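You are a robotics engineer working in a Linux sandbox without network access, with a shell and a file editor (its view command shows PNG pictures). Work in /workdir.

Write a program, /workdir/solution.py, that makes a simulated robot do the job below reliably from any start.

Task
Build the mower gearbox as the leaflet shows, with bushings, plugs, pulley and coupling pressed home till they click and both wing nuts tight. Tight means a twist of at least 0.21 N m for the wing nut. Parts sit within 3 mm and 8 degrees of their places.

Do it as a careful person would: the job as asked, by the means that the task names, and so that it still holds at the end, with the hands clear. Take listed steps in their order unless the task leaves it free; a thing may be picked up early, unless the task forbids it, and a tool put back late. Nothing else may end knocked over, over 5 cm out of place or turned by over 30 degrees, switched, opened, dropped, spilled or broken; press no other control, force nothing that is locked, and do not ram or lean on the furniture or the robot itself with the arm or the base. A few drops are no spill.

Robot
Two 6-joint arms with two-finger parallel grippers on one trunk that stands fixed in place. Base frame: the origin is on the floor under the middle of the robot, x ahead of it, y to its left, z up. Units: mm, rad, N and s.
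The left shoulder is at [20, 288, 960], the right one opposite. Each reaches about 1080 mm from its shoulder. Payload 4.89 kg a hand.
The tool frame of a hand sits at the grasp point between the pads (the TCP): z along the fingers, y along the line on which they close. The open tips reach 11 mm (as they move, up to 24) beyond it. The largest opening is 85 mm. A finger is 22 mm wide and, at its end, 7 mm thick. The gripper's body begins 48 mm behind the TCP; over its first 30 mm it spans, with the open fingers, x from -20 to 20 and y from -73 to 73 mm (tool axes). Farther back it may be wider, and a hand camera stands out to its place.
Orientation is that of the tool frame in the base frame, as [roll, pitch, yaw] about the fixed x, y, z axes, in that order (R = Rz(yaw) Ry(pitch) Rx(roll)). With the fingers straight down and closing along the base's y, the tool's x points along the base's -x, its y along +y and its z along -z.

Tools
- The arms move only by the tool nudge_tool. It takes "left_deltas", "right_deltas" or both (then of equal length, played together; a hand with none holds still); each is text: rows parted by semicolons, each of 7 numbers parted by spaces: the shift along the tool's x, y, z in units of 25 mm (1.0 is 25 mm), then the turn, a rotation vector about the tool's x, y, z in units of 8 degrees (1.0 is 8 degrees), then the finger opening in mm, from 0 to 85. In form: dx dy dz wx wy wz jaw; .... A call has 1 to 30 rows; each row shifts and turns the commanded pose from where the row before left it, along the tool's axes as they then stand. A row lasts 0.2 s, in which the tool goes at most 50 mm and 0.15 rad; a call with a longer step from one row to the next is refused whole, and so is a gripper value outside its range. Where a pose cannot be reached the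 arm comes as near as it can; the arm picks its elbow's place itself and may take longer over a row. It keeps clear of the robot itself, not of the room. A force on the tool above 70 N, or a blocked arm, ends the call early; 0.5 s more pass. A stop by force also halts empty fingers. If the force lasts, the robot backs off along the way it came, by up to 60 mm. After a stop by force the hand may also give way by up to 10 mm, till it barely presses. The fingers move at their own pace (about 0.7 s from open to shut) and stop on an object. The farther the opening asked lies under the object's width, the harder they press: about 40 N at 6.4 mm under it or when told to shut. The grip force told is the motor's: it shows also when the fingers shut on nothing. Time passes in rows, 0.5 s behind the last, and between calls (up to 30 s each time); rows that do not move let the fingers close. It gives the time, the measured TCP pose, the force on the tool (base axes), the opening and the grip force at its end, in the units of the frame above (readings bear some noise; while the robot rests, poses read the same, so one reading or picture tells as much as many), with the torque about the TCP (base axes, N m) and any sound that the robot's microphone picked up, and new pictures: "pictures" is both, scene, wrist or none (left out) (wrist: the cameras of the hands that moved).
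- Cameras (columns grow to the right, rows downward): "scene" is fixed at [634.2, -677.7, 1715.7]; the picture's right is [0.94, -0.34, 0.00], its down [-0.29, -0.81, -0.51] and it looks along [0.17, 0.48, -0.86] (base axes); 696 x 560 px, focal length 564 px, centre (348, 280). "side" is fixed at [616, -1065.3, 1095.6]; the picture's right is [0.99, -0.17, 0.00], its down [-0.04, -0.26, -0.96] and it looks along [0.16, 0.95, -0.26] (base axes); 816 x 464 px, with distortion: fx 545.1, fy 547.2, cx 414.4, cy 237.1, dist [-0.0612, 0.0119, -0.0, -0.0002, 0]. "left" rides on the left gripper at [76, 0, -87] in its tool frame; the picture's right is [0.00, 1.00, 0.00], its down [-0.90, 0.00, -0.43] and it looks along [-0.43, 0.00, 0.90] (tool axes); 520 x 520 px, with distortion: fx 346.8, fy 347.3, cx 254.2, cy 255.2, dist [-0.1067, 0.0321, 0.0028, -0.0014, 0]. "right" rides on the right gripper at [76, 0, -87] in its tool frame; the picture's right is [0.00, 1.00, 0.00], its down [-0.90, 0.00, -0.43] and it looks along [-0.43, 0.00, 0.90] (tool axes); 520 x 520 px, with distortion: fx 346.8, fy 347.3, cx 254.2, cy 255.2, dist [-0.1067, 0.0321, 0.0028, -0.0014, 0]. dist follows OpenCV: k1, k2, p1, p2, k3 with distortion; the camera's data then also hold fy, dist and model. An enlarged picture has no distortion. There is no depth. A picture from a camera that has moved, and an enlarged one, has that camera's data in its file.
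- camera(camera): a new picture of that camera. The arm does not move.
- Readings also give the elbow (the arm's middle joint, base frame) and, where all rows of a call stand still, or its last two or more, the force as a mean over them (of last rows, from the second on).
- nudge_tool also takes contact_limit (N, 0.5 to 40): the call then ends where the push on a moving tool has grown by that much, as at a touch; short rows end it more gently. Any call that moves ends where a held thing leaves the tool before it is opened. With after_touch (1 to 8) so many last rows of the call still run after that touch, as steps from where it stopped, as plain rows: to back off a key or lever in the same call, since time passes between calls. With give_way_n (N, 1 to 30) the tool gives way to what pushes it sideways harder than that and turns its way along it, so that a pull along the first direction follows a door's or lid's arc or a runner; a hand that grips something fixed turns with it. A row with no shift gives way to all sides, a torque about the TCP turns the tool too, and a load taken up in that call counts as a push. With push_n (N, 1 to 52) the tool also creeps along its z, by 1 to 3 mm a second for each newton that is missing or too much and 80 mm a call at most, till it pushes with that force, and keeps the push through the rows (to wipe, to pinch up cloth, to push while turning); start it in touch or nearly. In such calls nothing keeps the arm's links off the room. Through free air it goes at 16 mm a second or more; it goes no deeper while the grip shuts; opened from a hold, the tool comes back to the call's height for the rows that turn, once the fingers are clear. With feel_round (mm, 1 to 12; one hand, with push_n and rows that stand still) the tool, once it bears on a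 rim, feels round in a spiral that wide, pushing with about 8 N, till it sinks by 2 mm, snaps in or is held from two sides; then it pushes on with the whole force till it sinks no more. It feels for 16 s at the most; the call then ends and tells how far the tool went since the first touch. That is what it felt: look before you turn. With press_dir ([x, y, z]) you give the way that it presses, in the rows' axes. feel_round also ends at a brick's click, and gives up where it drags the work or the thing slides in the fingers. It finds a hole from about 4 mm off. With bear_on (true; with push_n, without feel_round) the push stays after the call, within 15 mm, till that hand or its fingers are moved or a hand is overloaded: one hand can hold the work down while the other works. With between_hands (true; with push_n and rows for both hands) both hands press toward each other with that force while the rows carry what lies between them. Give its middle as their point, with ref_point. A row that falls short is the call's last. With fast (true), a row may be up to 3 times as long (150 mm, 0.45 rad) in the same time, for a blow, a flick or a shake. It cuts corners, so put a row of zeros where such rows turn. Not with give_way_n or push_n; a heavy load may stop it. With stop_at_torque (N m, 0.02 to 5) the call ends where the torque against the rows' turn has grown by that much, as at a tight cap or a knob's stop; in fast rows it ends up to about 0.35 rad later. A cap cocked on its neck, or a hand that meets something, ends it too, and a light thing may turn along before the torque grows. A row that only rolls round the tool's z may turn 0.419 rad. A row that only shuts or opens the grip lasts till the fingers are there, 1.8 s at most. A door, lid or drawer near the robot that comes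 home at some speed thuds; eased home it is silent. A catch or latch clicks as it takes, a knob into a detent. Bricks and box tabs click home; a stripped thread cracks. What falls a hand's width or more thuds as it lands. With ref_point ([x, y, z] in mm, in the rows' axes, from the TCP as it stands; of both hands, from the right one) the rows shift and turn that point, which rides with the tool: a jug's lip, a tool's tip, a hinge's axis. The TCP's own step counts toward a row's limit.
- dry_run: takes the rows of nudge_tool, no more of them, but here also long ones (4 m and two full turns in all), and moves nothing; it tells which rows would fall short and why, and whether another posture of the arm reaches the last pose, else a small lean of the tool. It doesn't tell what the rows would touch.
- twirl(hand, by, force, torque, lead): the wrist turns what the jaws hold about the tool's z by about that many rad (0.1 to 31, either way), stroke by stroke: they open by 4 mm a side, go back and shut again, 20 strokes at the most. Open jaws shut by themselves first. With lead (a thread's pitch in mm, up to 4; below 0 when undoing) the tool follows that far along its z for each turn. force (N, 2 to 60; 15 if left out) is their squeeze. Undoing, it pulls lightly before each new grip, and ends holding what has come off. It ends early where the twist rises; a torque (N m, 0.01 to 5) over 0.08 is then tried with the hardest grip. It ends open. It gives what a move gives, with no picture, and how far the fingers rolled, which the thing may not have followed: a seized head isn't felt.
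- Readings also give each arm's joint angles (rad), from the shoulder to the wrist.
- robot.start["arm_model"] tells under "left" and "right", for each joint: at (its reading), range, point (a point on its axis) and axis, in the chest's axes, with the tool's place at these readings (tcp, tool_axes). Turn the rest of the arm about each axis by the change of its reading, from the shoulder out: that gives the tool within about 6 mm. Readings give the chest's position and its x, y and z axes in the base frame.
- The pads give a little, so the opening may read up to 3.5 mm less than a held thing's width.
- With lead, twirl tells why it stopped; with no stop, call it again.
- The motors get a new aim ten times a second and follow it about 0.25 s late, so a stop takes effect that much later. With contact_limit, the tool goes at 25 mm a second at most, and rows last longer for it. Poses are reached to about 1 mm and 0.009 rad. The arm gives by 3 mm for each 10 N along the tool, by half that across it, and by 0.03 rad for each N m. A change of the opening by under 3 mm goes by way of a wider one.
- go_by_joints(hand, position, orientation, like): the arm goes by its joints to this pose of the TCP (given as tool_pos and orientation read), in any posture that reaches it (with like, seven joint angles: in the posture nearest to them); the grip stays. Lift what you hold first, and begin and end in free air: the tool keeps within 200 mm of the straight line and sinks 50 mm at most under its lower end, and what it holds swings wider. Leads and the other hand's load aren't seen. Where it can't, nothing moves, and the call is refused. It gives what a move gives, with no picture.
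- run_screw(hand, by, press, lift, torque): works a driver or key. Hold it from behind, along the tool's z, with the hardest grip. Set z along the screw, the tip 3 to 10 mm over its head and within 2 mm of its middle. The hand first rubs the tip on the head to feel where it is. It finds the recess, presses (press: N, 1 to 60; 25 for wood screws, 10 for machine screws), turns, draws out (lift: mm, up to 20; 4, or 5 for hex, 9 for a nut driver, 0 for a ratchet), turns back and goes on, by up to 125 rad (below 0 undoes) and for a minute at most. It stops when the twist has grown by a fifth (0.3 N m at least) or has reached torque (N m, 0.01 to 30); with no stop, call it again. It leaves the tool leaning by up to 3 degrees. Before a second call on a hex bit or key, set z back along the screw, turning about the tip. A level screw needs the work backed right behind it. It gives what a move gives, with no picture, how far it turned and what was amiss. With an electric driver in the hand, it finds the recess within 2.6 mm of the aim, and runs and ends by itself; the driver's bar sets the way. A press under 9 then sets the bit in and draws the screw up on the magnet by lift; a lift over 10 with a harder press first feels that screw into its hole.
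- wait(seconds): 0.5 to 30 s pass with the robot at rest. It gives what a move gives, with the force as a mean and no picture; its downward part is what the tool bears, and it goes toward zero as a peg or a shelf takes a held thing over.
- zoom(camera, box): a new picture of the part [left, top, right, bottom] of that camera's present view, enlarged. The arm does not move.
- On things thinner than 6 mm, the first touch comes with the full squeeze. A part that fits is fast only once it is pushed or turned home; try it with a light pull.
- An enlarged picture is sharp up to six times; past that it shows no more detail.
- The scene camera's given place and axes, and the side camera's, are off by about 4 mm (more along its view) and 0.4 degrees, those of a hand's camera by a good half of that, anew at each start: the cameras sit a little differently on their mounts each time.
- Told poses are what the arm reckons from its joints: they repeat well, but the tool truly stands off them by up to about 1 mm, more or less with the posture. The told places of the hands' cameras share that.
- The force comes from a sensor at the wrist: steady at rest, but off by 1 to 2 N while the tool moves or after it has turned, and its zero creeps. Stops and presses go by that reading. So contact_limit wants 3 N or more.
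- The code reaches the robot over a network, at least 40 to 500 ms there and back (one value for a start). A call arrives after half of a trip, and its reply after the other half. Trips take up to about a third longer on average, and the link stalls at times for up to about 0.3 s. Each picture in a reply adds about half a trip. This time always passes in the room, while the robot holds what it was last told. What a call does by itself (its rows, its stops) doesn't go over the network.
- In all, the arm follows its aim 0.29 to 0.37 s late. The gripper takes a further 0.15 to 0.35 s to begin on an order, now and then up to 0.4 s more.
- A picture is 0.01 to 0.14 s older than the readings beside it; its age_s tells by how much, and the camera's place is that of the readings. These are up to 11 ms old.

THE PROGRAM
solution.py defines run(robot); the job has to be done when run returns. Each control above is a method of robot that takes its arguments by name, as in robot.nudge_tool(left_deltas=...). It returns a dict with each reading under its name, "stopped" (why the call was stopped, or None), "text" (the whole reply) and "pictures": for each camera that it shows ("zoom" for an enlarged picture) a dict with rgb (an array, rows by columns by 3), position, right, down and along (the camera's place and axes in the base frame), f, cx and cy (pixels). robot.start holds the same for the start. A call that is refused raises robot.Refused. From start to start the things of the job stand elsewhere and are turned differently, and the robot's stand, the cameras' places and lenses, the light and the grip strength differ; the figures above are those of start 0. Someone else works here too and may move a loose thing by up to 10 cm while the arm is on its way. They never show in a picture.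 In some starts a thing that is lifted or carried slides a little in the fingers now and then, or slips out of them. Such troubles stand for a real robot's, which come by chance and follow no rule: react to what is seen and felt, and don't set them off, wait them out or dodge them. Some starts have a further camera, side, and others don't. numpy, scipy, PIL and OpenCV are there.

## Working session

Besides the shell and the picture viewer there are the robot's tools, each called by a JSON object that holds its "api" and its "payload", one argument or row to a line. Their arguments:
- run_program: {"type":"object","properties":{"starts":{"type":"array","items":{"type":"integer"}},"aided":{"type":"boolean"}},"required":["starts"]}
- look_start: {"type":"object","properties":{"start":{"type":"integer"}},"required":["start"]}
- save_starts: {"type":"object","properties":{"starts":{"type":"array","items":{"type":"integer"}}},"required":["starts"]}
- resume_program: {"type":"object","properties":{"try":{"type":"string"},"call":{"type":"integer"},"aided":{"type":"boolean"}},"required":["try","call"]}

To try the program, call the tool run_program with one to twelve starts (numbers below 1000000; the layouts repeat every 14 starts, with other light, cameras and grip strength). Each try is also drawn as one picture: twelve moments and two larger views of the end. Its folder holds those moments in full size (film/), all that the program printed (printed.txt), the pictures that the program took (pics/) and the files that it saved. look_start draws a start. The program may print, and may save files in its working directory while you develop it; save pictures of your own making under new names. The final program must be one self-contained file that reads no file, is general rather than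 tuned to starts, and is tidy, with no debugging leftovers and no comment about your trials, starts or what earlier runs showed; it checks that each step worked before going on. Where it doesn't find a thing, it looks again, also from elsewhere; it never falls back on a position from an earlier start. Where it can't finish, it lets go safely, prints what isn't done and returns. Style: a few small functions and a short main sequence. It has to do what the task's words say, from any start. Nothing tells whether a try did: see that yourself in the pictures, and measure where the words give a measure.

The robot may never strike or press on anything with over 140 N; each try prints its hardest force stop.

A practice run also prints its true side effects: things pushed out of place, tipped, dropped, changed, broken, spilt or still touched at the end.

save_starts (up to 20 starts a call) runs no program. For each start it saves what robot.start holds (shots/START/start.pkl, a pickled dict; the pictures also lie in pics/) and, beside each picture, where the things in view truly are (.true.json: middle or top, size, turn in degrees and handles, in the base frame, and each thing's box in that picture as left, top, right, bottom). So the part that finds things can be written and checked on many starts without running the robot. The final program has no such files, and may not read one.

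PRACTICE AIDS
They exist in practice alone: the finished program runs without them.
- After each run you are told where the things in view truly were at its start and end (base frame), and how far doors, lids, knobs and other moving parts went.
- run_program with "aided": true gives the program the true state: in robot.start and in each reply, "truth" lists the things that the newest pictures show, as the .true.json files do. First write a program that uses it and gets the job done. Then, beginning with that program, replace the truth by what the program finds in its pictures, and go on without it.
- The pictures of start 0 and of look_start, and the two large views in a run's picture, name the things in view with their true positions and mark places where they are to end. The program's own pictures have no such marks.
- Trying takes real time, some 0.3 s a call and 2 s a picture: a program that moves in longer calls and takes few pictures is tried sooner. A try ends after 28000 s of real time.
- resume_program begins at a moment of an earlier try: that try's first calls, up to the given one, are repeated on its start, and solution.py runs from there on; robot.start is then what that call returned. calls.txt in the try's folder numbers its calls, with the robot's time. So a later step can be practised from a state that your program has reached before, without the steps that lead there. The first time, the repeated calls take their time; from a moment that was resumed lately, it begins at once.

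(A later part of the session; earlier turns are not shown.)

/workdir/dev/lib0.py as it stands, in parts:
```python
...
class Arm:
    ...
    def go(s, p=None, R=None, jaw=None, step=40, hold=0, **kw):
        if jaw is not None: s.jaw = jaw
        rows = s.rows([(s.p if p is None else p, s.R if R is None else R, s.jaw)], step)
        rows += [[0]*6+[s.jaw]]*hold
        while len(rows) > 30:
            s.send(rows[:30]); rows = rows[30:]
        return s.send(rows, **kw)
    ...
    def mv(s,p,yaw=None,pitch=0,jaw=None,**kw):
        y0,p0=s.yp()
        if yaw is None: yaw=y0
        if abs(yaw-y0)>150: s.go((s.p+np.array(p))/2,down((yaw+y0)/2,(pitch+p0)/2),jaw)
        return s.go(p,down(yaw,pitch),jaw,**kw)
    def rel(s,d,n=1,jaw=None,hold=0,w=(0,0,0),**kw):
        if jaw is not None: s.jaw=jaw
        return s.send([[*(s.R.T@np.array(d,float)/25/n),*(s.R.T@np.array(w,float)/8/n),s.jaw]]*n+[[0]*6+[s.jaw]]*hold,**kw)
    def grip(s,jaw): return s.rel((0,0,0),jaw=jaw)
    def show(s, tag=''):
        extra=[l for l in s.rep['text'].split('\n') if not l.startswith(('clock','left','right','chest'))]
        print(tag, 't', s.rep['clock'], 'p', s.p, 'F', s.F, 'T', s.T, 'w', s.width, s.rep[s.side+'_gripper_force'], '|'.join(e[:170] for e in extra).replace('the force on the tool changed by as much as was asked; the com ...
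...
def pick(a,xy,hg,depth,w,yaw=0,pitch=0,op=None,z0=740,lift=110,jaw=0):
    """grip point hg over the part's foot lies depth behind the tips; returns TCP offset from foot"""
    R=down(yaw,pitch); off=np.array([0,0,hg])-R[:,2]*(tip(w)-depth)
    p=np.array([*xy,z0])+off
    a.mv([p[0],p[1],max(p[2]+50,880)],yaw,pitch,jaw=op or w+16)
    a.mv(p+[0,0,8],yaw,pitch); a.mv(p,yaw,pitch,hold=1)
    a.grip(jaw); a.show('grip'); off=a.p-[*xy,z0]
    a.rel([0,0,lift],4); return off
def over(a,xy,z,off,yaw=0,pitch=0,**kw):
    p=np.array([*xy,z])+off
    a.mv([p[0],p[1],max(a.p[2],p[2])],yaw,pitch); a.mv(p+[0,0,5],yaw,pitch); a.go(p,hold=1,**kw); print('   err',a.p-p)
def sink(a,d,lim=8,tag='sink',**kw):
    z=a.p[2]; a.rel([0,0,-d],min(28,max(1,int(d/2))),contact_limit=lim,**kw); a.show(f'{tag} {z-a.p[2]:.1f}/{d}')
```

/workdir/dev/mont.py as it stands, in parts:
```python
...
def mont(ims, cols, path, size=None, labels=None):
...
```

{"api": "run_program", "payload": {
  "starts": [0,14],
  "aided": true
}}

```text
start 0: the program crashed; ended at 20 s after 12 calls; force stops 0; side effects: none; picture: runs/013_start0/film.png
truly, at the start (base frame, mm): pinion shaft middle [965.0, -25.0, 782.0], turned -145.0 degrees; output gear shaft middle [958.0, -370.0, 782.0], turned 139.0 degrees; axle pin middle [915.0, -431.0, 779.0], turned -90.0 degrees; double gear middle [779.0, -401.0, 750.0], turned 22.0 degrees; spacer ring middle [639.0, -19.0, 745.0], turned -112.0 degrees; axle pin middle [915.0, -475.0, 779.0], turned -90.0 degrees; double gear middle [800.0, -530.0, 750.0], turned 114.0 degrees; spacer ring middle [736.0, -462.0, 745.0], turned -97.0 degrees; fiber gasket middle [918.0, 145.0, 755.0], turned -100.0 degrees; gearbox cover middle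 [715.0, 213.0, 764.0], turned -154.0 degrees; flanged bushing middle [716.0, -61.0, 750.0], turned 95.0 degrees; flanged bushing middle [683.0, -218.0, 750.0], turned -75.0 degrees; flanged bushing middle [804.0, -283.0, 750.0], turned -81.0 degrees; flanged bushing middle [720.0, 7.0, 750.0], turned 40.0 degrees; wing nut middle [1021.0, -455.0, 749.0], turned 49.0 degrees; grease plug middle [656.0, -66.0, 747.0], turned -103.0 degrees
truly, at the end (base frame, mm): pinion shaft middle [965.0, -25.0, 782.0], turned -145.0 degrees; output gear shaft middle [958.0, -370.0, 782.0], turned 139.0 degrees; axle pin middle [915.0, -431.0, 779.0], turned -90.0 degrees; double gear middle [779.0, -401.0, 750.0], turned 22.0 degrees; spacer ring middle [639.0, -19.0, 745.0], turned -112.0 degrees; axle pin middle [915.0, -475.0, 779.0], turned -90.0 degrees; double gear middle [800.0, -530.0, 750.0], turned 114.0 degrees; spacer ring middle [736.0, -462.0, 745.0], turned -97.0 degrees; fiber gasket middle [918.0, 145.0, 755.0], turned -100.0 degrees; gearbox cover middle [715.0, 213.0, 764.0], turned -154.0 degrees; flanged bushing middle [830.0, -39.0, 768.0], turned 98.0 degrees; flanged bushing middle [683.0, -218.0, 750.0], turned -75.0 degrees; flanged bushing middle [804.0, -283.0, 750.0], turned -81.0 degrees; flanged bushing middle [720.0, 7.0, 750.0], turned 40.0 degrees; wing nut middle [1021.0, -455.0, 749.0], turned 49.0 degrees; grease plug middle [656.0, -66.0, 747.0], turned -103.0 degrees
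grip t 9.3 p [715.  -61.3 774.8] F [-0.1 -0.2  0. ] T [ 0.03 -0.01  0.01] w 23.6 40.2 
   err [-0.5  -0.25  0.  ]
sink 13.7/14 t 18.2 p [828.7 -39.9 798.1] F [ 0.3  0.2 -0.3] T [-0.03 -0.01 -0.01] w 23.6 39.5 
Traceback (most recent call last):
  File "solution.py", line 136, in run
    a.grip(32); press(a,H(k),780); up(a)
                ^^^^^
NameError: name 'press' is not defined

start 14: the program crashed; ended at 23 s after 12 calls; force stops 0; side effects: none; picture: runs/013_start14/film.png
truly, at the start (base frame, mm): pinion shaft middle [965.0, -25.0, 782.0], turned -145.0 degrees; output gear shaft middle [958.0, -370.0, 782.0], turned 139.0 degrees; axle pin middle [915.0, -431.0, 779.0], turned -90.0 degrees; double gear middle [779.0, -401.0, 750.0], turned 22.0 degrees; spacer ring middle [639.0, -19.0, 745.0], turned -112.0 degrees; axle pin middle [915.0, -475.0, 779.0], turned -90.0 degrees; double gear middle [800.0, -530.0, 750.0], turned 114.0 degrees; spacer ring middle [736.0, -462.0, 745.0], turned -97.0 degrees; fiber gasket middle [918.0, 145.0, 755.0], turned -100.0 degrees; gearbox cover middle [715.0, 213.0, 764.0], turned -154.0 degrees; flanged bushing middle [716.0, -61.0, 750.0], turned 95.0 degrees; flanged bushing middle [683.0, -218.0, 750.0], turned -75.0 degrees; flanged bushing middle [804.0, -283.0, 750.0], turned -81.0 degrees; flanged bushing middle [720.0, 7.0, 750.0], turned 40.0 degrees; wing nut middle [1021.0, -455.0, 749.0], turned 49.0 degrees; grease plug middle [656.0, -66.0, 747.0], turned -103.0 degrees
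truly, at the end (base frame, mm): pinion shaft middle [965.0, -25.0, 782.0], turned -145.0 degrees; output gear shaft middle [958.0, -370.0, 782.0], turned 139.0 degrees; axle pin middle [915.0, -431.0, 779.0], turned -90.0 degrees; double gear middle [779.0, -401.0, 750.0], turned 22.0 degrees; spacer ring middle [639.0, -19.0, 745.0], turned -112.0 degrees; axle pin middle [915.0, -475.0, 779.0], turned -90.0 degrees; double gear middle [800.0, -530.0, 750.0], turned 114.0 degrees; spacer ring middle [736.0, -462.0, 745.0], turned -97.0 degrees; fiber gasket middle [918.0, 145.0, 755.0], turned -100.0 degrees; gearbox cover middle [715.0, 213.0, 764.0], turned -154.0 degrees; flanged bushing middle [830.0, -40.0, 768.0], turned 98.0 degrees; flanged bushing middle [683.0, -218.0, 750.0], turned -75.0 degrees; flanged bushing middle [804.0, -283.0, 750.0], turned -81.0 degrees; flanged bushing middle [720.0, 7.0, 750.0], turned 40.0 degrees; wing nut middle [1021.0, -455.0, 749.0], turned 49.0 degrees; grease plug middle [656.0, -66.0, 747.0], turned -103.0 degrees
grip t 10.8 p [714.9 -60.5 774.8] F [-0.1 -0.1  0.2] T [ 0.   -0.02  0.  ] w 23.7 20.5 
   err [ 0.5  -0.55  0.2 ]
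sink 12.8/14 t 21.2 p [829.2 -39.  799.2] F [-0.7  0.3  2.2] T [-0.09 -0.03  0.01] w 23.7 21.2 
Traceback (most recent call last):
  File "solution.py", line 136, in run
    a.grip(32); press(a,H(k),780); up(a)
                ^^^^^
NameError: name 'press' is not defined
```

```bash
cd /workdir; head -2 dev/e9.py >> dev/lib0.py; cat dev/lib0.py dev/e10.py > solution.py; python3 -m pyflakes solution.py 2>&1 | head; python3 -c "import ast;ast.parse(open('solution.py').read())"
```

```text
python3.13: No module named pyflakes
```

{"api": "run_program", "payload": {
  "starts": [0,14],
  "aided": true
}}

```text
start 0: the program ran to its end; ended at 403 s after 230 calls; force stops 0; side effects: none; picture: runs/014_start0/film.png
truly, at the start (base frame, mm): pinion shaft middle [965.0, -25.0, 782.0], turned -145.0 degrees; output gear shaft middle [958.0, -370.0, 782.0], turned 139.0 degrees; axle pin middle [915.0, -431.0, 779.0], turned -90.0 degrees; double gear middle [779.0, -401.0, 750.0], turned 22.0 degrees; spacer ring middle [639.0, -19.0, 745.0], turned -112.0 degrees; axle pin middle [915.0, -475.0, 779.0], turned -90.0 degrees; double gear middle [800.0, -530.0, 750.0], turned 114.0 degrees; spacer ring middle [736.0, -462.0, 745.0], turned -97.0 degrees; fiber gasket middle [918.0, 145.0, 755.0], turned -100.0 degrees; gearbox cover middle [715.0, 213.0, 764.0], turned -154.0 degrees; flanged bushing middle [716.0, -61.0, 750.0], turned 95.0 degrees; flanged bushing middle [683.0, -218.0, 750.0], turned -75.0 degrees; flanged bushing middle [804.0, -283.0, 750.0], turned -81.0 degrees; flanged bushing middle [720.0, 7.0, 750.0], turned 40.0 degrees; wing nut middle [1021.0, -455.0, 749.0], turned 49.0 degrees; grease plug middle [656.0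, -66.0, 747.0], turned -103.0 degrees
truly, at the end (base frame, mm): pinion shaft middle [978.0, 57.0, 754.0], turned -89.0 degrees; output gear shaft middle [831.0, -160.0, 798.0], turned 141.0 degrees; axle pin middle [829.0, -80.0, 789.0], turned -90.0 degrees; double gear middle [829.0, -80.0, 787.0], turned 16.0 degrees; spacer ring middle [830.0, -121.0, 782.0], turned -106.0 degrees; axle pin middle [830.0, -120.0, 789.0], turned -113.0 degrees; double gear middle [830.0, -121.0, 798.0], turned 100.0 degrees; spacer ring middle [829.0, -80.0, 803.0], turned -96.0 degrees; fiber gasket middle [917.0, 146.0, 755.0], turned -100.0 degrees; gearbox cover middle [715.0, 213.0, 764.0], turned -154.0 degrees; flanged bushing middle [830.0, -39.0, 767.0], turned 98.0 degrees; flanged bushing middle [680.0, -191.0, 750.0], turned -47.0 degrees; flanged bushing middle [830.0, -80.0, 766.0], turned -72.0 degrees; flanged bushing middle [830.0, -120.0, 767.0], turned 47.0 degrees; wing nut middle [1021.0, -455.0, 749.0], turned 49.0 degrees; grease plug middle [656.0, -66.0, 747.0], turned -103.0 degrees
0.3 0.8 0.7] T [-0.17  0.08 -0.08] w 10.0 40.1 
LOST pinion shaft
no pinion shaft
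grip t 190.1 p [959.3 -26.5 822.9] F [0.3 1.  0. ] T [-0.13  0.07 -0.05] w 0.0 32.2 
LOST pinion shaft
no pinion shaft
grip t 204.5 p [959.  -27.1 822.5] F [-0.1  0.8  0.3] T [-0.11  0.06 -0.03] w 0.0 32.4 
LOST pinion shaft
no pinion shaft
grip t 220.6 p [957.9 -26.  822.7] F [0.5 0.7 0.4] T [-0.1   0.13 -0.04] w 0.0 32.5 
LOST pinion shaft
sink 22.4/23 t 230.2 p [ 601.8 -401.8  977.5] F [ 0.1 -0.3  0.2] T [0.01 0.02 0.  ] w 0.0 32.7 
grip t 240.5 p [ 914.6 -431.5  818.3] F [3.3 1.3 1.9] T [-0.14  0.45 -0.02] w 10.0 40.0 
   err [-0.3   0.25 -0.5 ]
sink 23.2/23 t 251.6 p [829.7 -80.4 828.6] F [ 0.3  0.2 -0.2] T [-0.01  0.04  0.02] w 10.0 39.6 
grip t 263.0 p [ 914.3 -475.9  818.3] F [-0.3  0.1  0.1] T [ 0.   -0.05 -0.01] w 10.0 39.9 
   err [ 0.    0.15 -0.8 ]
sink 21.9/23 t 274.1 p [ 829.3 -121.3  829.6] F [ 0.3  2.2 -0.2] T [ 0.1  -0.07 -0.01] w 10.0 40.1 
grip t 282.9 p [638.3 -18.6 766. ] F [ 0.1  0.6 -0.2] T [-0.1   0.02  0.02] w 17.6 39.9 
   err [ 0.2   0.25 -0.1 ]
spacer 45.7/47 t 295.4 p [ 829.3 -120.   805.2] F [-0.5  1.2  0.1] T [-0.15 -0.09 -0.05] w 17.6 39.9 
grip t 305.8 p [ 778.5 -401.   774.6] F [ 0.1  0.8 -0.2] T [-0.13  0.03 -0.04] w 33.6 39.9 
   err [-0.2   0.45  0.  ]
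gear1 47.6/49 t 319.1 p [830.  -80.1 812. ] F [ 0.3  0.2 -0.3] T [-0.04  0.03 -0.02] w 33.6 40.0 
grip t 330.2 p [ 798.8 -529.5  774.8] F [0.2 0.6 0.6] T [-0.06  0.   -0.01] w 33.6 40.1 
   err [-0.6   0.15 -0.7 ]
gear2 28.1/38 t 342.7 p [ 829.4 -120.7  831. ] F [ 0.4 -0.7 -0.1] T [ 0.04  0.08 -0.01] w 33.6 40.0 stopped in row 19 (right hand): 
gear2 again 0.2/9.400000000000091 t 344.9 p [ 828.8 -120.9  831. ] F [ 0.6 -1.   0.9] T [0.06 0.03 0.02] w 33.6 40.6 stopped in row 3 (right hand): 
gear2 again 0.1/9.300000000000068 t 347.2 p [ 829.  -121.1  831. ] F [ 0.4 -0.6  0.5] T [0.06 0.05 0.  ] w 33.6 39.9 stopped in row 3 (right hand): 
gear2 again 8.1/9.100000000000023 t 349.8 p [ 829.1 -121.1  822.8] F [-0.5 -0.1  2.8] T [ 0.01 -0.04  0.01] w 33.6 40.4 
grip t 359.1 p [ 733.8 -461.7  764.8] F [ 0.  -0.1  0.6] T [ 0.04 -0.01  0.  ] w 17.6 40.0 
   err [ 0.2  -0.45  0.7 ]
spacer 27.4/27 t 370.6 p [828.3 -79.6 823.1] F [ 0.7 -0.4  0.8] T [-0.01 -0.08  0.  ] w 17.6 39.8 heard: pop
grip t 380.3 p [ 955.  -369.6  825.6] F [-3.2 -1.6 -1.2] T [ 0.07 -0.5   0.05] w 10.0 39.3 
   err [ 0.1  -0.45  0.  ]
out 56.8/58 t 395.1 p [ 828.3 -160.8  843.8] F [ 0.2 -0.3 -2.3] T [0.   0.02 0.03] w 10.0 39.6

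start 14: the program ran to its end; ended at 340 s after 168 calls; force stops 0; side effects: none; picture: runs/014_start14/film.png
truly, at the start (base frame, mm): pinion shaft middle [965.0, -25.0, 782.0], turned -145.0 degrees; output gear shaft middle [958.0, -370.0, 782.0], turned 139.0 degrees; axle pin middle [915.0, -431.0, 779.0], turned -90.0 degrees; double gear middle [779.0, -401.0, 750.0], turned 22.0 degrees; spacer ring middle [639.0, -19.0, 745.0], turned -112.0 degrees; axle pin middle [915.0, -475.0, 779.0], turned -90.0 degrees; double gear middle [800.0, -530.0, 750.0], turned 114.0 degrees; spacer ring middle [736.0, -462.0, 745.0], turned -97.0 degrees; fiber gasket middle [918.0, 145.0, 755.0], turned -100.0 degrees; gearbox cover middle [715.0, 213.0, 764.0], turned -154.0 degrees; flanged bushing middle [716.0, -61.0, 750.0], turned 95.0 degrees; flanged bushing middle [683.0, -218.0, 750.0], turned -75.0 degrees; flanged bushing middle [804.0, -283.0, 750.0], turned -81.0 degrees; flanged bushing middle [720.0, 7.0, 750.0], turned 40.0 degrees; wing nut middle [1021.0, -455.0, 749.0], turned 49.0 degrees; grease plug middle [656.0, -66.0, 747.0], turned -103.0 degrees
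truly, at the end (base frame, mm): pinion shaft middle [830.0, -39.0, 798.0], turned -145.0 degrees; output gear shaft middle [830.0, -161.0, 798.0], turned 141.0 degrees; axle pin middle [830.0, -80.0, 789.0], turned -89.0 degrees; double gear middle [830.0, -79.0, 788.0], turned 14.0 degrees; spacer ring middle [830.0, -121.0, 783.0], turned -117.0 degrees; axle pin middle [830.0, -120.0, 789.0], turned -93.0 degrees; double gear middle [830.0, -121.0, 799.0], turned 100.0 degrees; spacer ring middle [830.0, -80.0, 804.0], turned -98.0 degrees; fiber gasket middle [918.0, 145.0, 755.0], turned -100.0 degrees; gearbox cover middle [715.0, 213.0, 764.0], turned -154.0 degrees; flanged bushing middle [830.0, -39.0, 767.0], turned 97.0 degrees; flanged bushing middle [830.0, -80.0, 767.0], turned -75.0 degrees; flanged bushing middle [830.0, -120.0, 767.0], turned -74.0 degrees; flanged bushing middle [830.0, -161.0, 767.0], turned 47.0 degrees; wing nut middle [1021.0, -455.0, 749.0], turned 49.0 degrees; grease plug middle [656.0, -66.0, 747.0], turned -103.0 degrees
asured one
press 14.7/22 t 96.6 p [ 830.  -120.4  801.7] F [0.1 0.3 1.4] T [-0.05  0.02 -0.01] w 0.0 10.7 heard: snap|stopped in row 11 (right hand): 
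grip t 106.2 p [718.6   7.2 775. ] F [0.5 0.3 0.6] T [-0.06  0.06  0.  ] w 23.1 20.7 
   err [ 0.3   0.15 -0.3 ]
sink 13.0/14 t 117.2 p [ 829.1 -160.7  798.7] F [ 0.2 -0.1  1.5] T [ 0.02  0.04 -0.01] w 23.1 20.9 
press 10.3/22 t 125.6 p [ 829.7 -160.9  801.7] F [0.  0.1 2.2] T [-0.02 -0.01  0.03] w 0.0 10.9 heard: snap|stopped in row 11 (right hand): 
grip t 135.3 p [958.3 -26.3 823. ] F [ 0.9 -0.9  0.8] T [0.09 0.14 0.06] w 9.9 21.1 
   err [-0.1   0.05 -0.5 ]
sink 23.2/23 t 146.8 p [823.3 -41.1 839.3] F [ 0.   0.6 -1.1] T [-0.07 -0.01 -0.04] w 9.9 21.3 
grip t 157.8 p [ 914.2 -431.3  818.4] F [-0.6 -1.8  0.8] T [ 0.3  -0.04 -0.03] w 9.9 20.9 
   err [ 0.1  -0.15 -0.1 ]
sink 23.1/23 t 170.7 p [829.6 -80.1 829.2] F [0.2 0.4 0.1] T [-0.08  0.03  0.  ] w 9.9 20.5 
grip t 181.9 p [ 914.2 -474.9  818. ] F [0.1 0.5 0.1] T [-0.08 -0.01 -0.01] w 9.9 20.6 
   err [-0.3   0.05 -0.5 ]
sink 23.4/23 t 194.6 p [ 829.7 -120.3  828.1] F [ 0.1 -0.1 -0.1] T [0.01 0.01 0.01] w 9.9 20.6 
grip t 204.8 p [637.7 -18.8 765.8] F [-0.1 -0.1  0.3] T [0.02 0.   0.  ] w 17.7 21.0 
   err [0.4  0.15 0.2 ]
spacer 45.5/47 t 218.8 p [ 829.  -120.   805.5] F [2.6 0.2 1.2] T [ 0.03 -0.11 -0.01] w 17.7 21.2 
grip t 231.8 p [ 778.1 -400.7  775.3] F [ 0.  -0.1  0.1] T [ 0.01 -0.01 -0.01] w 33.5 20.5 
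   err [-0.3   0.15  0.4 ]
gear1 48.3/49 t 246.9 p [829.1 -79.5 812.4] F [ 0.1  0.3 -0.8] T [-0.05 -0.01  0.  ] w 33.5 20.5 
grip t 259.7 p [ 799.  -529.6  774.6] F [-0.3 -0.3  0.3] T [ 0.06 -0.04  0.  ] w 33.5 21.0 
   err [ 0.6  -0.05  0.7 ]
gear2 29.3/38 t 274.0 p [ 830. -121.  831.] F [-0.4 -0.4  1.3] T [ 0.06 -0.02  0.01] w 33.5 20.7 stopped in row 19 (right hand): 
gear2 again 0.1/9.600000000000023 t 276.9 p [ 829.2 -120.8  831.1] F [ 0.2 -0.3  1.3] T [ 0.02 -0.04  0.  ] w 33.5 20.6 stopped in row 4 (right hand): 
gear2 again 7.9/9.5 t 279.9 p [ 829.7 -120.5  823.2] F [-0.8 -0.1  3.5] T [-0.02 -0.02  0.  ] w 33.5 20.7 
grip t 291.0 p [ 734.8 -462.2  765.3] F [-0.2  0.1  0.4] T [-0.01 -0.03  0.  ] w 17.7 21.0 
   err [-0.6  -0.05  0.5 ]
spacer 27.3/27 t 304.1 p [828.9 -80.1 823.5] F [-0.2  0.4  0.1] T [-0.05 -0.03  0.01] w 17.7 20.7 
grip t 315.5 p [ 954.  -370.   826.1] F [-0.3  3.6 -1.4] T [-0.47 -0.16 -0.05] w 9.9 20.5 
   err [-0.2   0.85  0.3 ]
out 57.2/58 t 331.3 p [ 827.6 -160.4  844.2] F [-0.3 -0.1 -1.9] T [0.05 0.01 0.01] w 9.9 21.0
```

```bash
cd /workdir; head -48 runs/014_start0/printed.txt | cut -c1-260; echo; head -16 runs/014_start14/printed.txt | cut -c1-260; tail -3 runs/014_start14/calls.txt; ls runs/014_start14/pics
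```

```text
grip t 9.3 p [714.7 -61.4 774.8] F [0.2 0.1 0.5] T [0.03 0.03 0.  ] w 23.6 39.5 
   err [-0.5   0.15 -0.2 ]
sink 13.5/14 t 18.3 p [828.7 -39.7 798.1] F [-0.3  0.1  0.9] T [-0.02 -0.05 -0.01] w 23.6 39.5 
press 11.2/22 t 26.3 p [829.8 -39.6 801. ] F [0.2 0.1 1.6] T [-0.01  0.05  0.01] w 0.0 30.3 heard: snap|stopped in row 11 (right hand): 
grip t 34.8 p [ 682.2 -218.4  774.9] F [0.4 0.  0.5] T [0.   0.07 0.03] w 22.8 40.0 
LOST flanged bushing
MOVED {'name': 'flanged bushing', 'centre': [804.0, -283.0, 750.0], 'size': [24.0, 24.0, 21.0], 'yaw': -81.0, 'tilt': 0, 'foot_top_z': [740.0, 761.0]}
grip t 44.6 p [ 803.3 -282.9  774.5] F [ 0.6 -0.2  0.2] T [0.03 0.1  0.02] w 23.6 39.7 
   err [-1.1  -0.35 -0.4 ]
sink 13.2/14 t 54.1 p [829.1 -80.2 797.9] F [-1.1  0.   1.9] T [-0.06 -0.09  0.  ] w 23.6 40.0 
press 11.7/22 t 61.5 p [829.7 -79.6 800.7] F [-0.7  0.1  2.1] T [-0.05 -0.05 -0.01] w 0.0 29.9 heard: snap|stopped in row 11 (right hand): 
grip t 70.1 p [ 803.2 -282.9  775.3] F [0.6 0.2 0.2] T [-0.07  0.1   0.  ] w 0.0 32.2 
LOST flanged bushing
MOVED {'name': 'flanged bushing', 'centre': [720.0, 7.0, 750.0], 'size': [24.0, 24.0, 21.0], 'yaw': 40.0, 'tilt': 0, 'foot_top_z': [740.0, 761.0]}
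grip t 82.6 p [718.8   7.1 775.2] F [-0.2 -0.2  0.5] T [ 0.   -0.01  0.01] w 23.2 40.0 
   err [ 0.2  -0.15 -0.1 ]
sink 4.1/14 t 91.6 p [ 829.2 -120.5  808. ] F [-0.8 -0.5 -0.2] T [0.05 0.02 0.  ] w 23.2 39.6 stopped in row 6 (right hand): 
feel t 99.3 p [ 828.9 -121.2  798.3] F [0.1 0.9 0.3] T [ 0.07 -0.01 -0.01] w 23.2 40.2 the right tool went since the first touch: [-0.2, -0.8, 0.2]|stopped in row 3 (right hand): it sank and bears again, or is held from two sides; the commanded pose is now the
press 11.5/22 t 106.3 p [ 829.9 -120.8  801. ] F [-0.2  0.6  1.5] T [-0.08  0.   -0.02] w 0.0 30.3 heard: snap|stopped in row 11 (right hand): 
grip t 114.6 p [719.5   7.3 774.9] F [-0.5  0.   0.6] T [ 0.01 -0.08 -0.03] w 0.0 32.2 
LOST flanged bushing
no flanged bushing
grip t 128.0 p [718.8   7.2 775. ] F [-0.1 -0.2  0.4] T [ 0.04 -0.04 -0.04] w 0.0 32.4 
LOST flanged bushing
no flanged bushing
grip t 141.5 p [719.    7.1 774.8] F [-0.3  0.2  0. ] T [-0.02 -0.06 -0.03] w 0.0 31.7 
LOST flanged bushing
no flanged bushing
grip t 155.0 p [718.8   7.6 775.3] F [-0.5  0.7 -0.1] T [-0.1  -0.06 -0.03] w 0.0 31.6 
LOST flanged bushing
sink 13.8/14 t 163.1 p [ 599.8 -399.8  986.5] F [ 0.1 -0.3 -0.1] T [0.02 0.03 0.  ] w 0.0 31.4 
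press 12.3/22 t 172.1 p [ 829.1 -161.5  797.7] F [ 0.3 -0.4  1.2] T [ 0.05  0.06 -0.01] w 0.0 32.3 stopped in row 11 (right hand): 
grip t 180.3 p [958.3 -26.9 823.5] F [0.3 0.8 0.7] T [-0.17  0.08 -0.08] w 10.0 40.1 
LOST pinion shaft
no pinion shaft
grip t 190.1 p [959.3 -26.5 822.9] F [0.3 1.  0. ] T [-0.13  0.07 -0.05] w 0.0 32.2 
LOST pinion shaft
no pinion shaft
grip t 204.5 p [959.  -27.1 822.5] F [-0.1  0.8  0.3] T [-0.11  0.06 -0.03] w 0.0 32.4 
LOST pinion shaft
no pinion shaft
grip t 220.6 p [957.9 -26.  822.7] F [0.5 0.7 0.4] T [-0.1   0.13 -0.04] w 0.0 32.5 
LOST pinion shaft
sink 22.4/23 t 230.2 p [ 601.8 -401.8  977.5] F [ 0.1 -0.3  0.2] T [0.01 0.02 0.  ] w 0.0 32.7 
grip t 240.5 p [ 914.6 -431.5  818.3] F [3.3 1.3 1.9] T [-0.14  0.45 -0.02] w 10.0 40.0 
   err [-0.3   0.25 -0.5 ]
sink 23.2/23 t 251.6 p [829.7 -80.4 828.6] F [ 0.3  0.2 -0.2] T [-0.01  0.04  0.02] w 10.0 39.6 
grip t 263.0 p [ 914.3 -475.9  818.3] F [-0.3  0.1  0.1] T [ 0.   -0.05 -0.01] w 10.0 39.9 

grip t 10.8 p [715.3 -61.4 774.7] F [-0.2 -0.4  0.2] T [ 0.02 -0.02  0.  ] w 23.7 20.5 
   err [0.4  0.35 0.2 ]
sink 12.8/14 t 21.5 p [830.  -39.4 799.1] F [-0.8 -0.6  2.6] T [ 0.06 -0.05 -0.01] w 23.7 21.2 
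press 9.7/22 t 29.8 p [829.5 -39.  801.8] F [0.  0.  2.1] T [ 0.   -0.01  0.02] w 0.0 10.9 heard: snap|stopped in row 11 (right hand): 
grip t 39.6 p [ 682.  -217.9  774.8] F [-0.7  0.1  0.3] T [-0.03 -0.09  0.01] w 22.9 21.0 
   err [-0.1   0.35 -0.4 ]
sink 12.6/14 t 50.6 p [829.3 -79.6 798.8] F [-0.1  0.1  0.8] T [-0.03  0.03 -0.02] w 22.9 20.4 
press 9.9/22 t 58.8 p [829.7 -80.4 801.7] F [-0.3  0.1  2. ] T [-0.04 -0.02  0.01] w 0.0 11.1 heard: snap|stopped in row 11 (right hand): 
grip t 68.7 p [ 803.3 -281.9  774.7] F [-0.4  0.1  0.4] T [-0.02 -0.04  0.02] w 23.1 21.1 
   err [-0.2   0.15 -0.3 ]
sink 3.9/14 t 79.2 p [ 829.7 -119.7  807.5] F [ 0.1  0.5 -0.4] T [-0.06  0.01  0.  ] w 23.1 21.2 stopped in row 6 (right hand): 
feel t 88.7 p [ 829.1 -122.7  798.7] F [1.2 0.5 1.8] T [-0.04  0.03  0.  ] w 22.9 21.4 the right tool went since the first touch: [-0.9, -3.3, -8.5]|stopped in row 3 (right hand): it sank and bears again, or is held from two sides; the commanded pose is now th
press 14.7/22 t 96.6 p [ 830.  -120.4  801.7] F [0.1 0.3 1.4] T [-0.05  0.02 -0.01] w 0.0 10.7 heard: snap|stopped in row 11 (right hand): 
grip t 106.2 p [718.6   7.2 775. ] F [0.5 0.3 0.6] T [-0.06  0.06  0.  ] w 23.1 20.7 
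   err [ 0.3   0.15 -0.3 ]
sink 13.0/14 t 117.2 p [ 829.1 -160.7  798.7] F [ 0.2 -0.1  1.5] T [ 0.02  0.04 -0.01] w 23.1 20.9 
166 334.6 s nudge_tool
167 336.4 s nudge_tool
168 339.4 s nudge_tool
000_left.json
000_left.png
000_right.json
000_right.png
000_scene.json
000_scene.png
000_side.json
000_side.png
157_right.json
157_right.png
175_right.json
175_right.png
202_right.json
202_right.png
203_right.json
203_right.png
```

View /workdir/runs/014_start0/film.png

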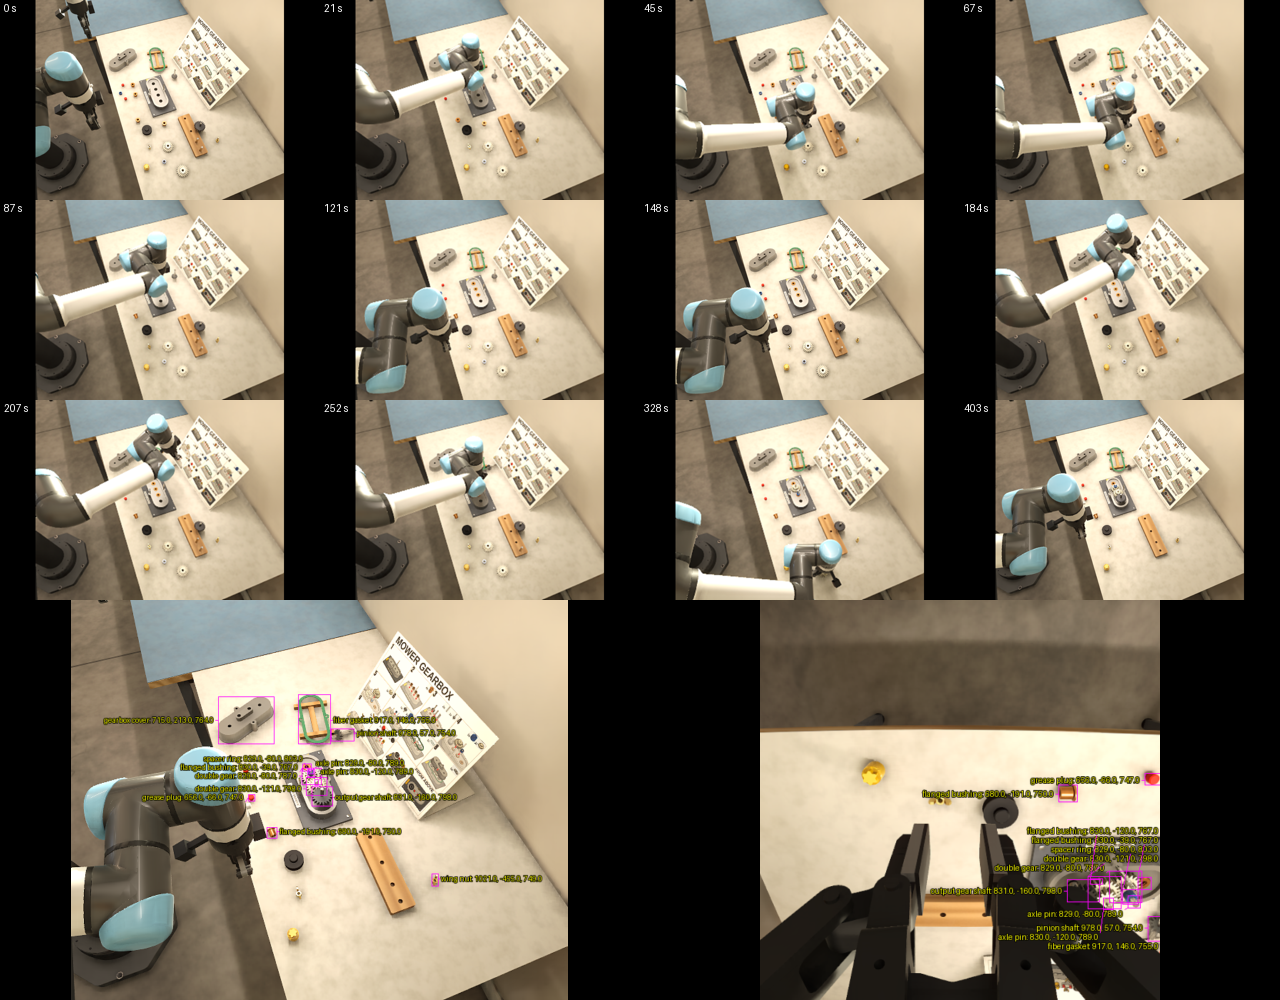

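```bash
cd /workdir; cat dev/mont.py; python3 -c "
import pickle,sys
sys.path.insert(0,'dev')
from mont import mont
s=pickle.load(open('runs/005_start0/survey.pkl','rb'))
print(list(s.keys()))
c=pickle.load(open('runs/006_start0/cal.pkl','rb'))
print([d['n'] for d in c])
ims=[s[k]['rgb'] if 'rgb' in s[k] else s[k]['P']['rgb'] for k in s]
mont(ims,6,'pics/m.png',256,list(s.keys()))
"
```

```text
import numpy as np, cv2
def mont(ims, cols, path, size=None, labels=None):
    if size: ims=[cv2.resize(i,(size,int(size*i.shape[0]/i.shape[1])),interpolation=cv2.INTER_AREA) for i in ims]
    h=max(i.shape[0] for i in ims); w=max(i.shape[1] for i in ims); rows=(len(ims)+cols-1)//cols
    W=np.zeros((rows*h,cols*w,3),np.uint8)
    for j,im in enumerate(ims):
        if im.ndim==2: im=np.dstack([im]*3)
        W[(j//cols)*h:(j//cols)*h+im.shape[0],(j%cols)*w:(j%cols)*w+im.shape[1]]=im
        if labels: cv2.putText(W,str(labels[j]),((j%cols)*w+4,(j//cols)*h+16),0,0.55,(255,0,255),1,cv2.LINE_AA)
    cv2.imwrite(path,W[:,:,::-1])
['bush_top', 'plug_top', 'spacer_top', 'pulley_top', 'coupling_top', 'nut_top', 'gear_top', 'pin_top', 'out_top', 'pinion_top', 'H1_top', 'H4_top', 'mid_top', 'cover_top', 'gasket_top', 'gasket_obl', 'cover_obl', 'mid_obl', 'H4_obl', 'H1_obl', 'pinion_obl', 'out_obl', 'pin_obl', 'gear_obl', 'nut_obl', 'coupling_obl', 'pulley_obl', 'spacer_obl', 'plug_obl', 'bush_obl']
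['bush', 'bush', 'bush', 'bush', 'bush', 'bush', 'bush', 'bush', 'base', 'base', 'base', 'base', 'base', 'cover', 'cover', 'cover', 'gasket', 'gasket', 'gasket']
```

View /workdir/pics/m.png

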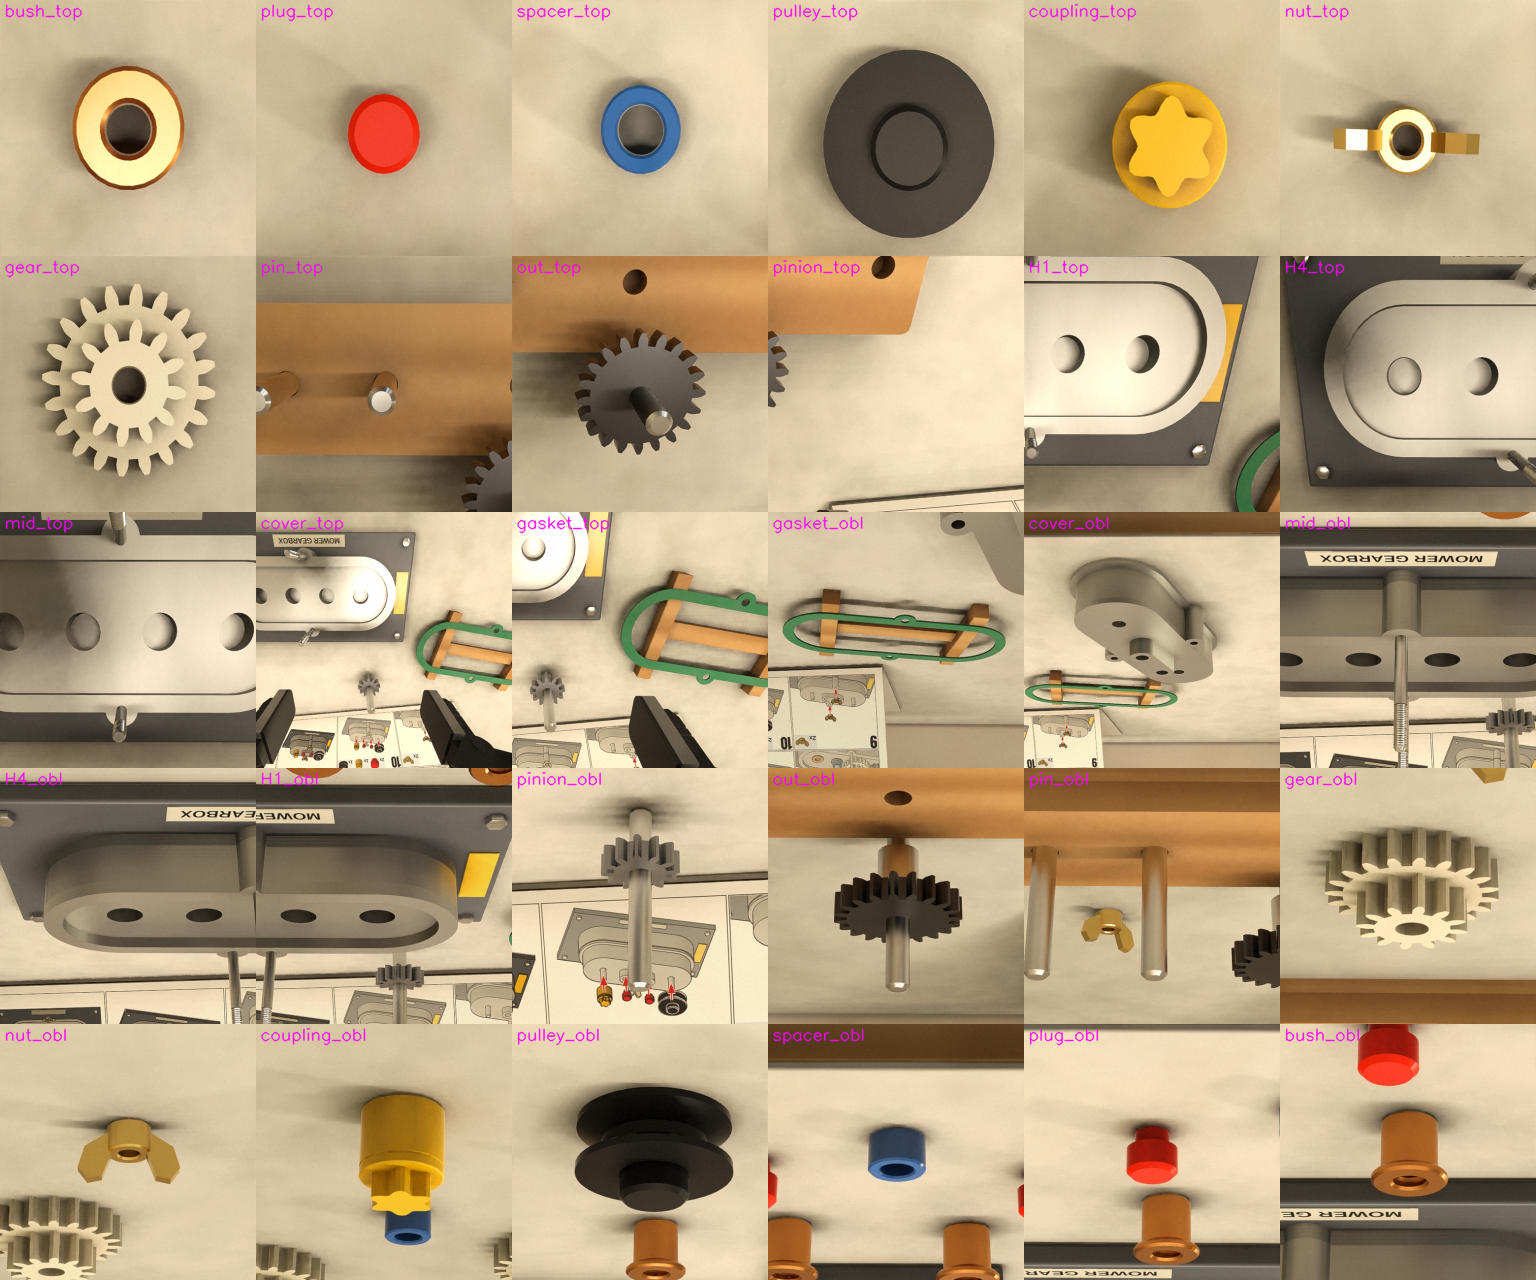

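```bash
cd /workdir; cat > dev/e11.py <<'EOF'
def up(a,z=900): a.go([a.p[0],a.p[1],z])
def run(robot):
    a = Arm(robot,'right'); b=Arm(robot,'left')
    off=pick(b,(934.5,240.6),0.7,3,9.7,-10,0,op=22,z0=754,lift=110); over(b,(829.8,-3),845,off,0,pictures='wrist'); sink(b,12,4,'gasket'); sink(b,50,4,'gasket'); b.grip(15); b.rel([0,0,110],4,pictures='wrist')
    off=pick(b,(714.4,212.5),43,5,62,-64.3,8,op=76,lift=130); over(b,(829.8,-100),845,off,0,8,pictures='wrist'); sink(b,30,8,'cover'); sink(b,36,8,'cover')
    for k in range(3):
        if b.p[2]-off[2]<783: break
        b.rel([0,0,0],3,push_n=10,feel_round=3); b.show('feel')
    print('cover foot',b.p-off)
    b.grip(72); b.rel([0,0,70],4,pictures='wrist')
    b.mv([500,400,1050],0,0)
    a.mv([800,-100,920],0,0,pictures='wrist')
    a.mv([693,-370,830],0,0,pictures='wrist')
    a.mv([660,25,900],0,0,pictures='wrist')
EOF
cat dev/lib0.py dev/e11.py > solution.py
```

```text
(no output)
```

{"api": "resume_program", "payload": {
  "try": "014_start14",
  "call": 168,
  "aided": true
}}

```text
start 14: the program ran to its end; ended at 432 s after 31 calls; force stops 0; side effects: none; picture: runs/015_start14/film.png
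truly, at the start (base frame, mm): pinion shaft middle [965.0, -25.0, 782.0], turned -145.0 degrees; output gear shaft middle [958.0, -370.0, 782.0], turned 139.0 degrees; axle pin middle [915.0, -431.0, 779.0], turned -90.0 degrees; double gear middle [779.0, -401.0, 750.0], turned 22.0 degrees; spacer ring middle [639.0, -19.0, 745.0], turned -112.0 degrees; axle pin middle [915.0, -475.0, 779.0], turned -90.0 degrees; double gear middle [800.0, -530.0, 750.0], turned 114.0 degrees; spacer ring middle [736.0, -462.0, 745.0], turned -97.0 degrees; fiber gasket middle [918.0, 145.0, 755.0], turned -100.0 degrees; gearbox cover middle [715.0, 213.0, 764.0], turned -154.0 degrees; flanged bushing middle [716.0, -61.0, 750.0], turned 95.0 degrees; flanged bushing middle [683.0, -218.0, 750.0], turned -75.0 degrees; flanged bushing middle [804.0, -283.0, 750.0], turned -81.0 degrees; flanged bushing middle [720.0, 7.0, 750.0], turned 40.0 degrees; wing nut middle [1021.0, -455.0, 749.0], turned 49.0 degrees; grease plug middle [656.0, -66.0, 747.0], turned -103.0 degrees
truly, at the end (base frame, mm): pinion shaft middle [829.0, -39.0, 798.0], turned -152.0 degrees; output gear shaft middle [830.0, -161.0, 798.0], turned 140.0 degrees; axle pin middle [831.0, -80.0, 789.0], turned -87.0 degrees; double gear middle [831.0, -79.0, 788.0], turned 24.0 degrees; spacer ring middle [831.0, -120.0, 783.0], turned -120.0 degrees; axle pin middle [831.0, -119.0, 789.0], turned -91.0 degrees; double gear middle [831.0, -119.0, 798.0], turned 93.0 degrees; spacer ring middle [831.0, -80.0, 804.0], turned -88.0 degrees; fiber gasket middle [816.0, -38.0, 790.0], turned -75.0 degrees; gearbox cover middle [827.0, -99.0, 847.0], turned -90.0 degrees; flanged bushing middle [830.0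, -39.0, 766.0], turned 96.0 degrees; flanged bushing middle [830.0, -80.0, 767.0], turned -75.0 degrees; flanged bushing middle [830.0, -120.0, 767.0], turned -73.0 degrees; flanged bushing middle [830.0, -161.0, 767.0], turned 47.0 degrees; wing nut middle [1021.0, -455.0, 749.0], turned 49.0 degrees; grease plug middle [656.0, -66.0, 747.0], turned -103.0 degrees
grip t 348.5 p [934.6 240.6 775.7] F [-0.2  0.1  0.4] T [ 0.   -0.04  0.  ] w 11.7 20.7 
   err [-0.7  1.1  0.6]
gasket 12.0/12 t 358.1 p [829.8  -2.3 855.3] F [-0.4  0.1  0.1] T [ 0.   -0.04 -0.01] w 11.7 20.9 
gasket 37.0/50 t 363.3 p [830.2  -2.1 818.3] F [-0.1  0.8  1.2] T [-0.08 -0.02  0.01] w 11.2 21.0 stopped in row 22 (left hand): 
grip t 375.4 p [713.6 214.3 796.3] F [-1.5  2.8 -0.9] T [-0.47  0.07 -0.12] w 62.4 20.7 
   err [ 0.3  0.5 -0.3]
cover 11.4/30 t 385.9 p [829.6 -98.3 889.6] F [-0.1  0.6 -1.4] T [-0.06  0.04 -0.01] w 62.4 21.0 stopped in row 10 (left hand): 
cover 0.2/36 t 387.6 p [829.6 -98.2 889.4] F [-0.2 -0.1 -2.1] T [0.03 0.03 0.01] w 62.4 21.0 stopped in row 5 (left hand): 
feel t 397.2 p [824.6 -97.7 882. ] F [-1.  -0.8 -1.8] T [ 0.08 -0.01  0.  ] w 62.4 20.6 the left tool went since the first touch: [-5.1, 0.7, -7.3]|stopped in row 3 (left hand): it sank and bears again, or is held from two sides; the commanded pose is now the measured one
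feel t 406.0 p [820.1 -97.7 877.6] F [-2.3 -0.1 -2.4] T [ 0.01  0.14 -0.01] w 62.4 20.3 the left tool went since the first touch: [-4.5, 0.0, -4.8]|stopped in row 3 (left hand): it sank and bears again, or is held from two sides; the commanded pose is now the measured one
feel t 412.6 p [820.  -97.6 876. ] F [-0.2 -0.6 -1.8] T [-0.04 -0.06 -0.04] w 62.4 20.7 the left tool went since the first touch: [-0.4, 0.1, -1.6]|heard: pop|stopped in row 3 (left hand): it sank and bears again, or is held from two sides; the commanded pose is now the measured one
cover foot [820.8 -99.4 819.7]
```

```bash
cd /workdir; ls runs/015_start14/pics | grep png; python3 -c "
import sys,glob,cv2
sys.path.insert(0,'dev')
from mont import mont
fs=sorted(f for f in glob.glob('runs/015_start14/pics/*.png'))
fs=[f for f in fs if 'left' in f or 'right' in f][-7:]
mont([cv2.imread(f)[::-1,::-1,::-1].copy() for f in fs],3,'pics/m.png',520,[f[-14:] for f in fs])
"
```

```text
214_left.png
218_left.png
227_left.png
235_left.png
238_right.png
239_right.png
240_right.png
```

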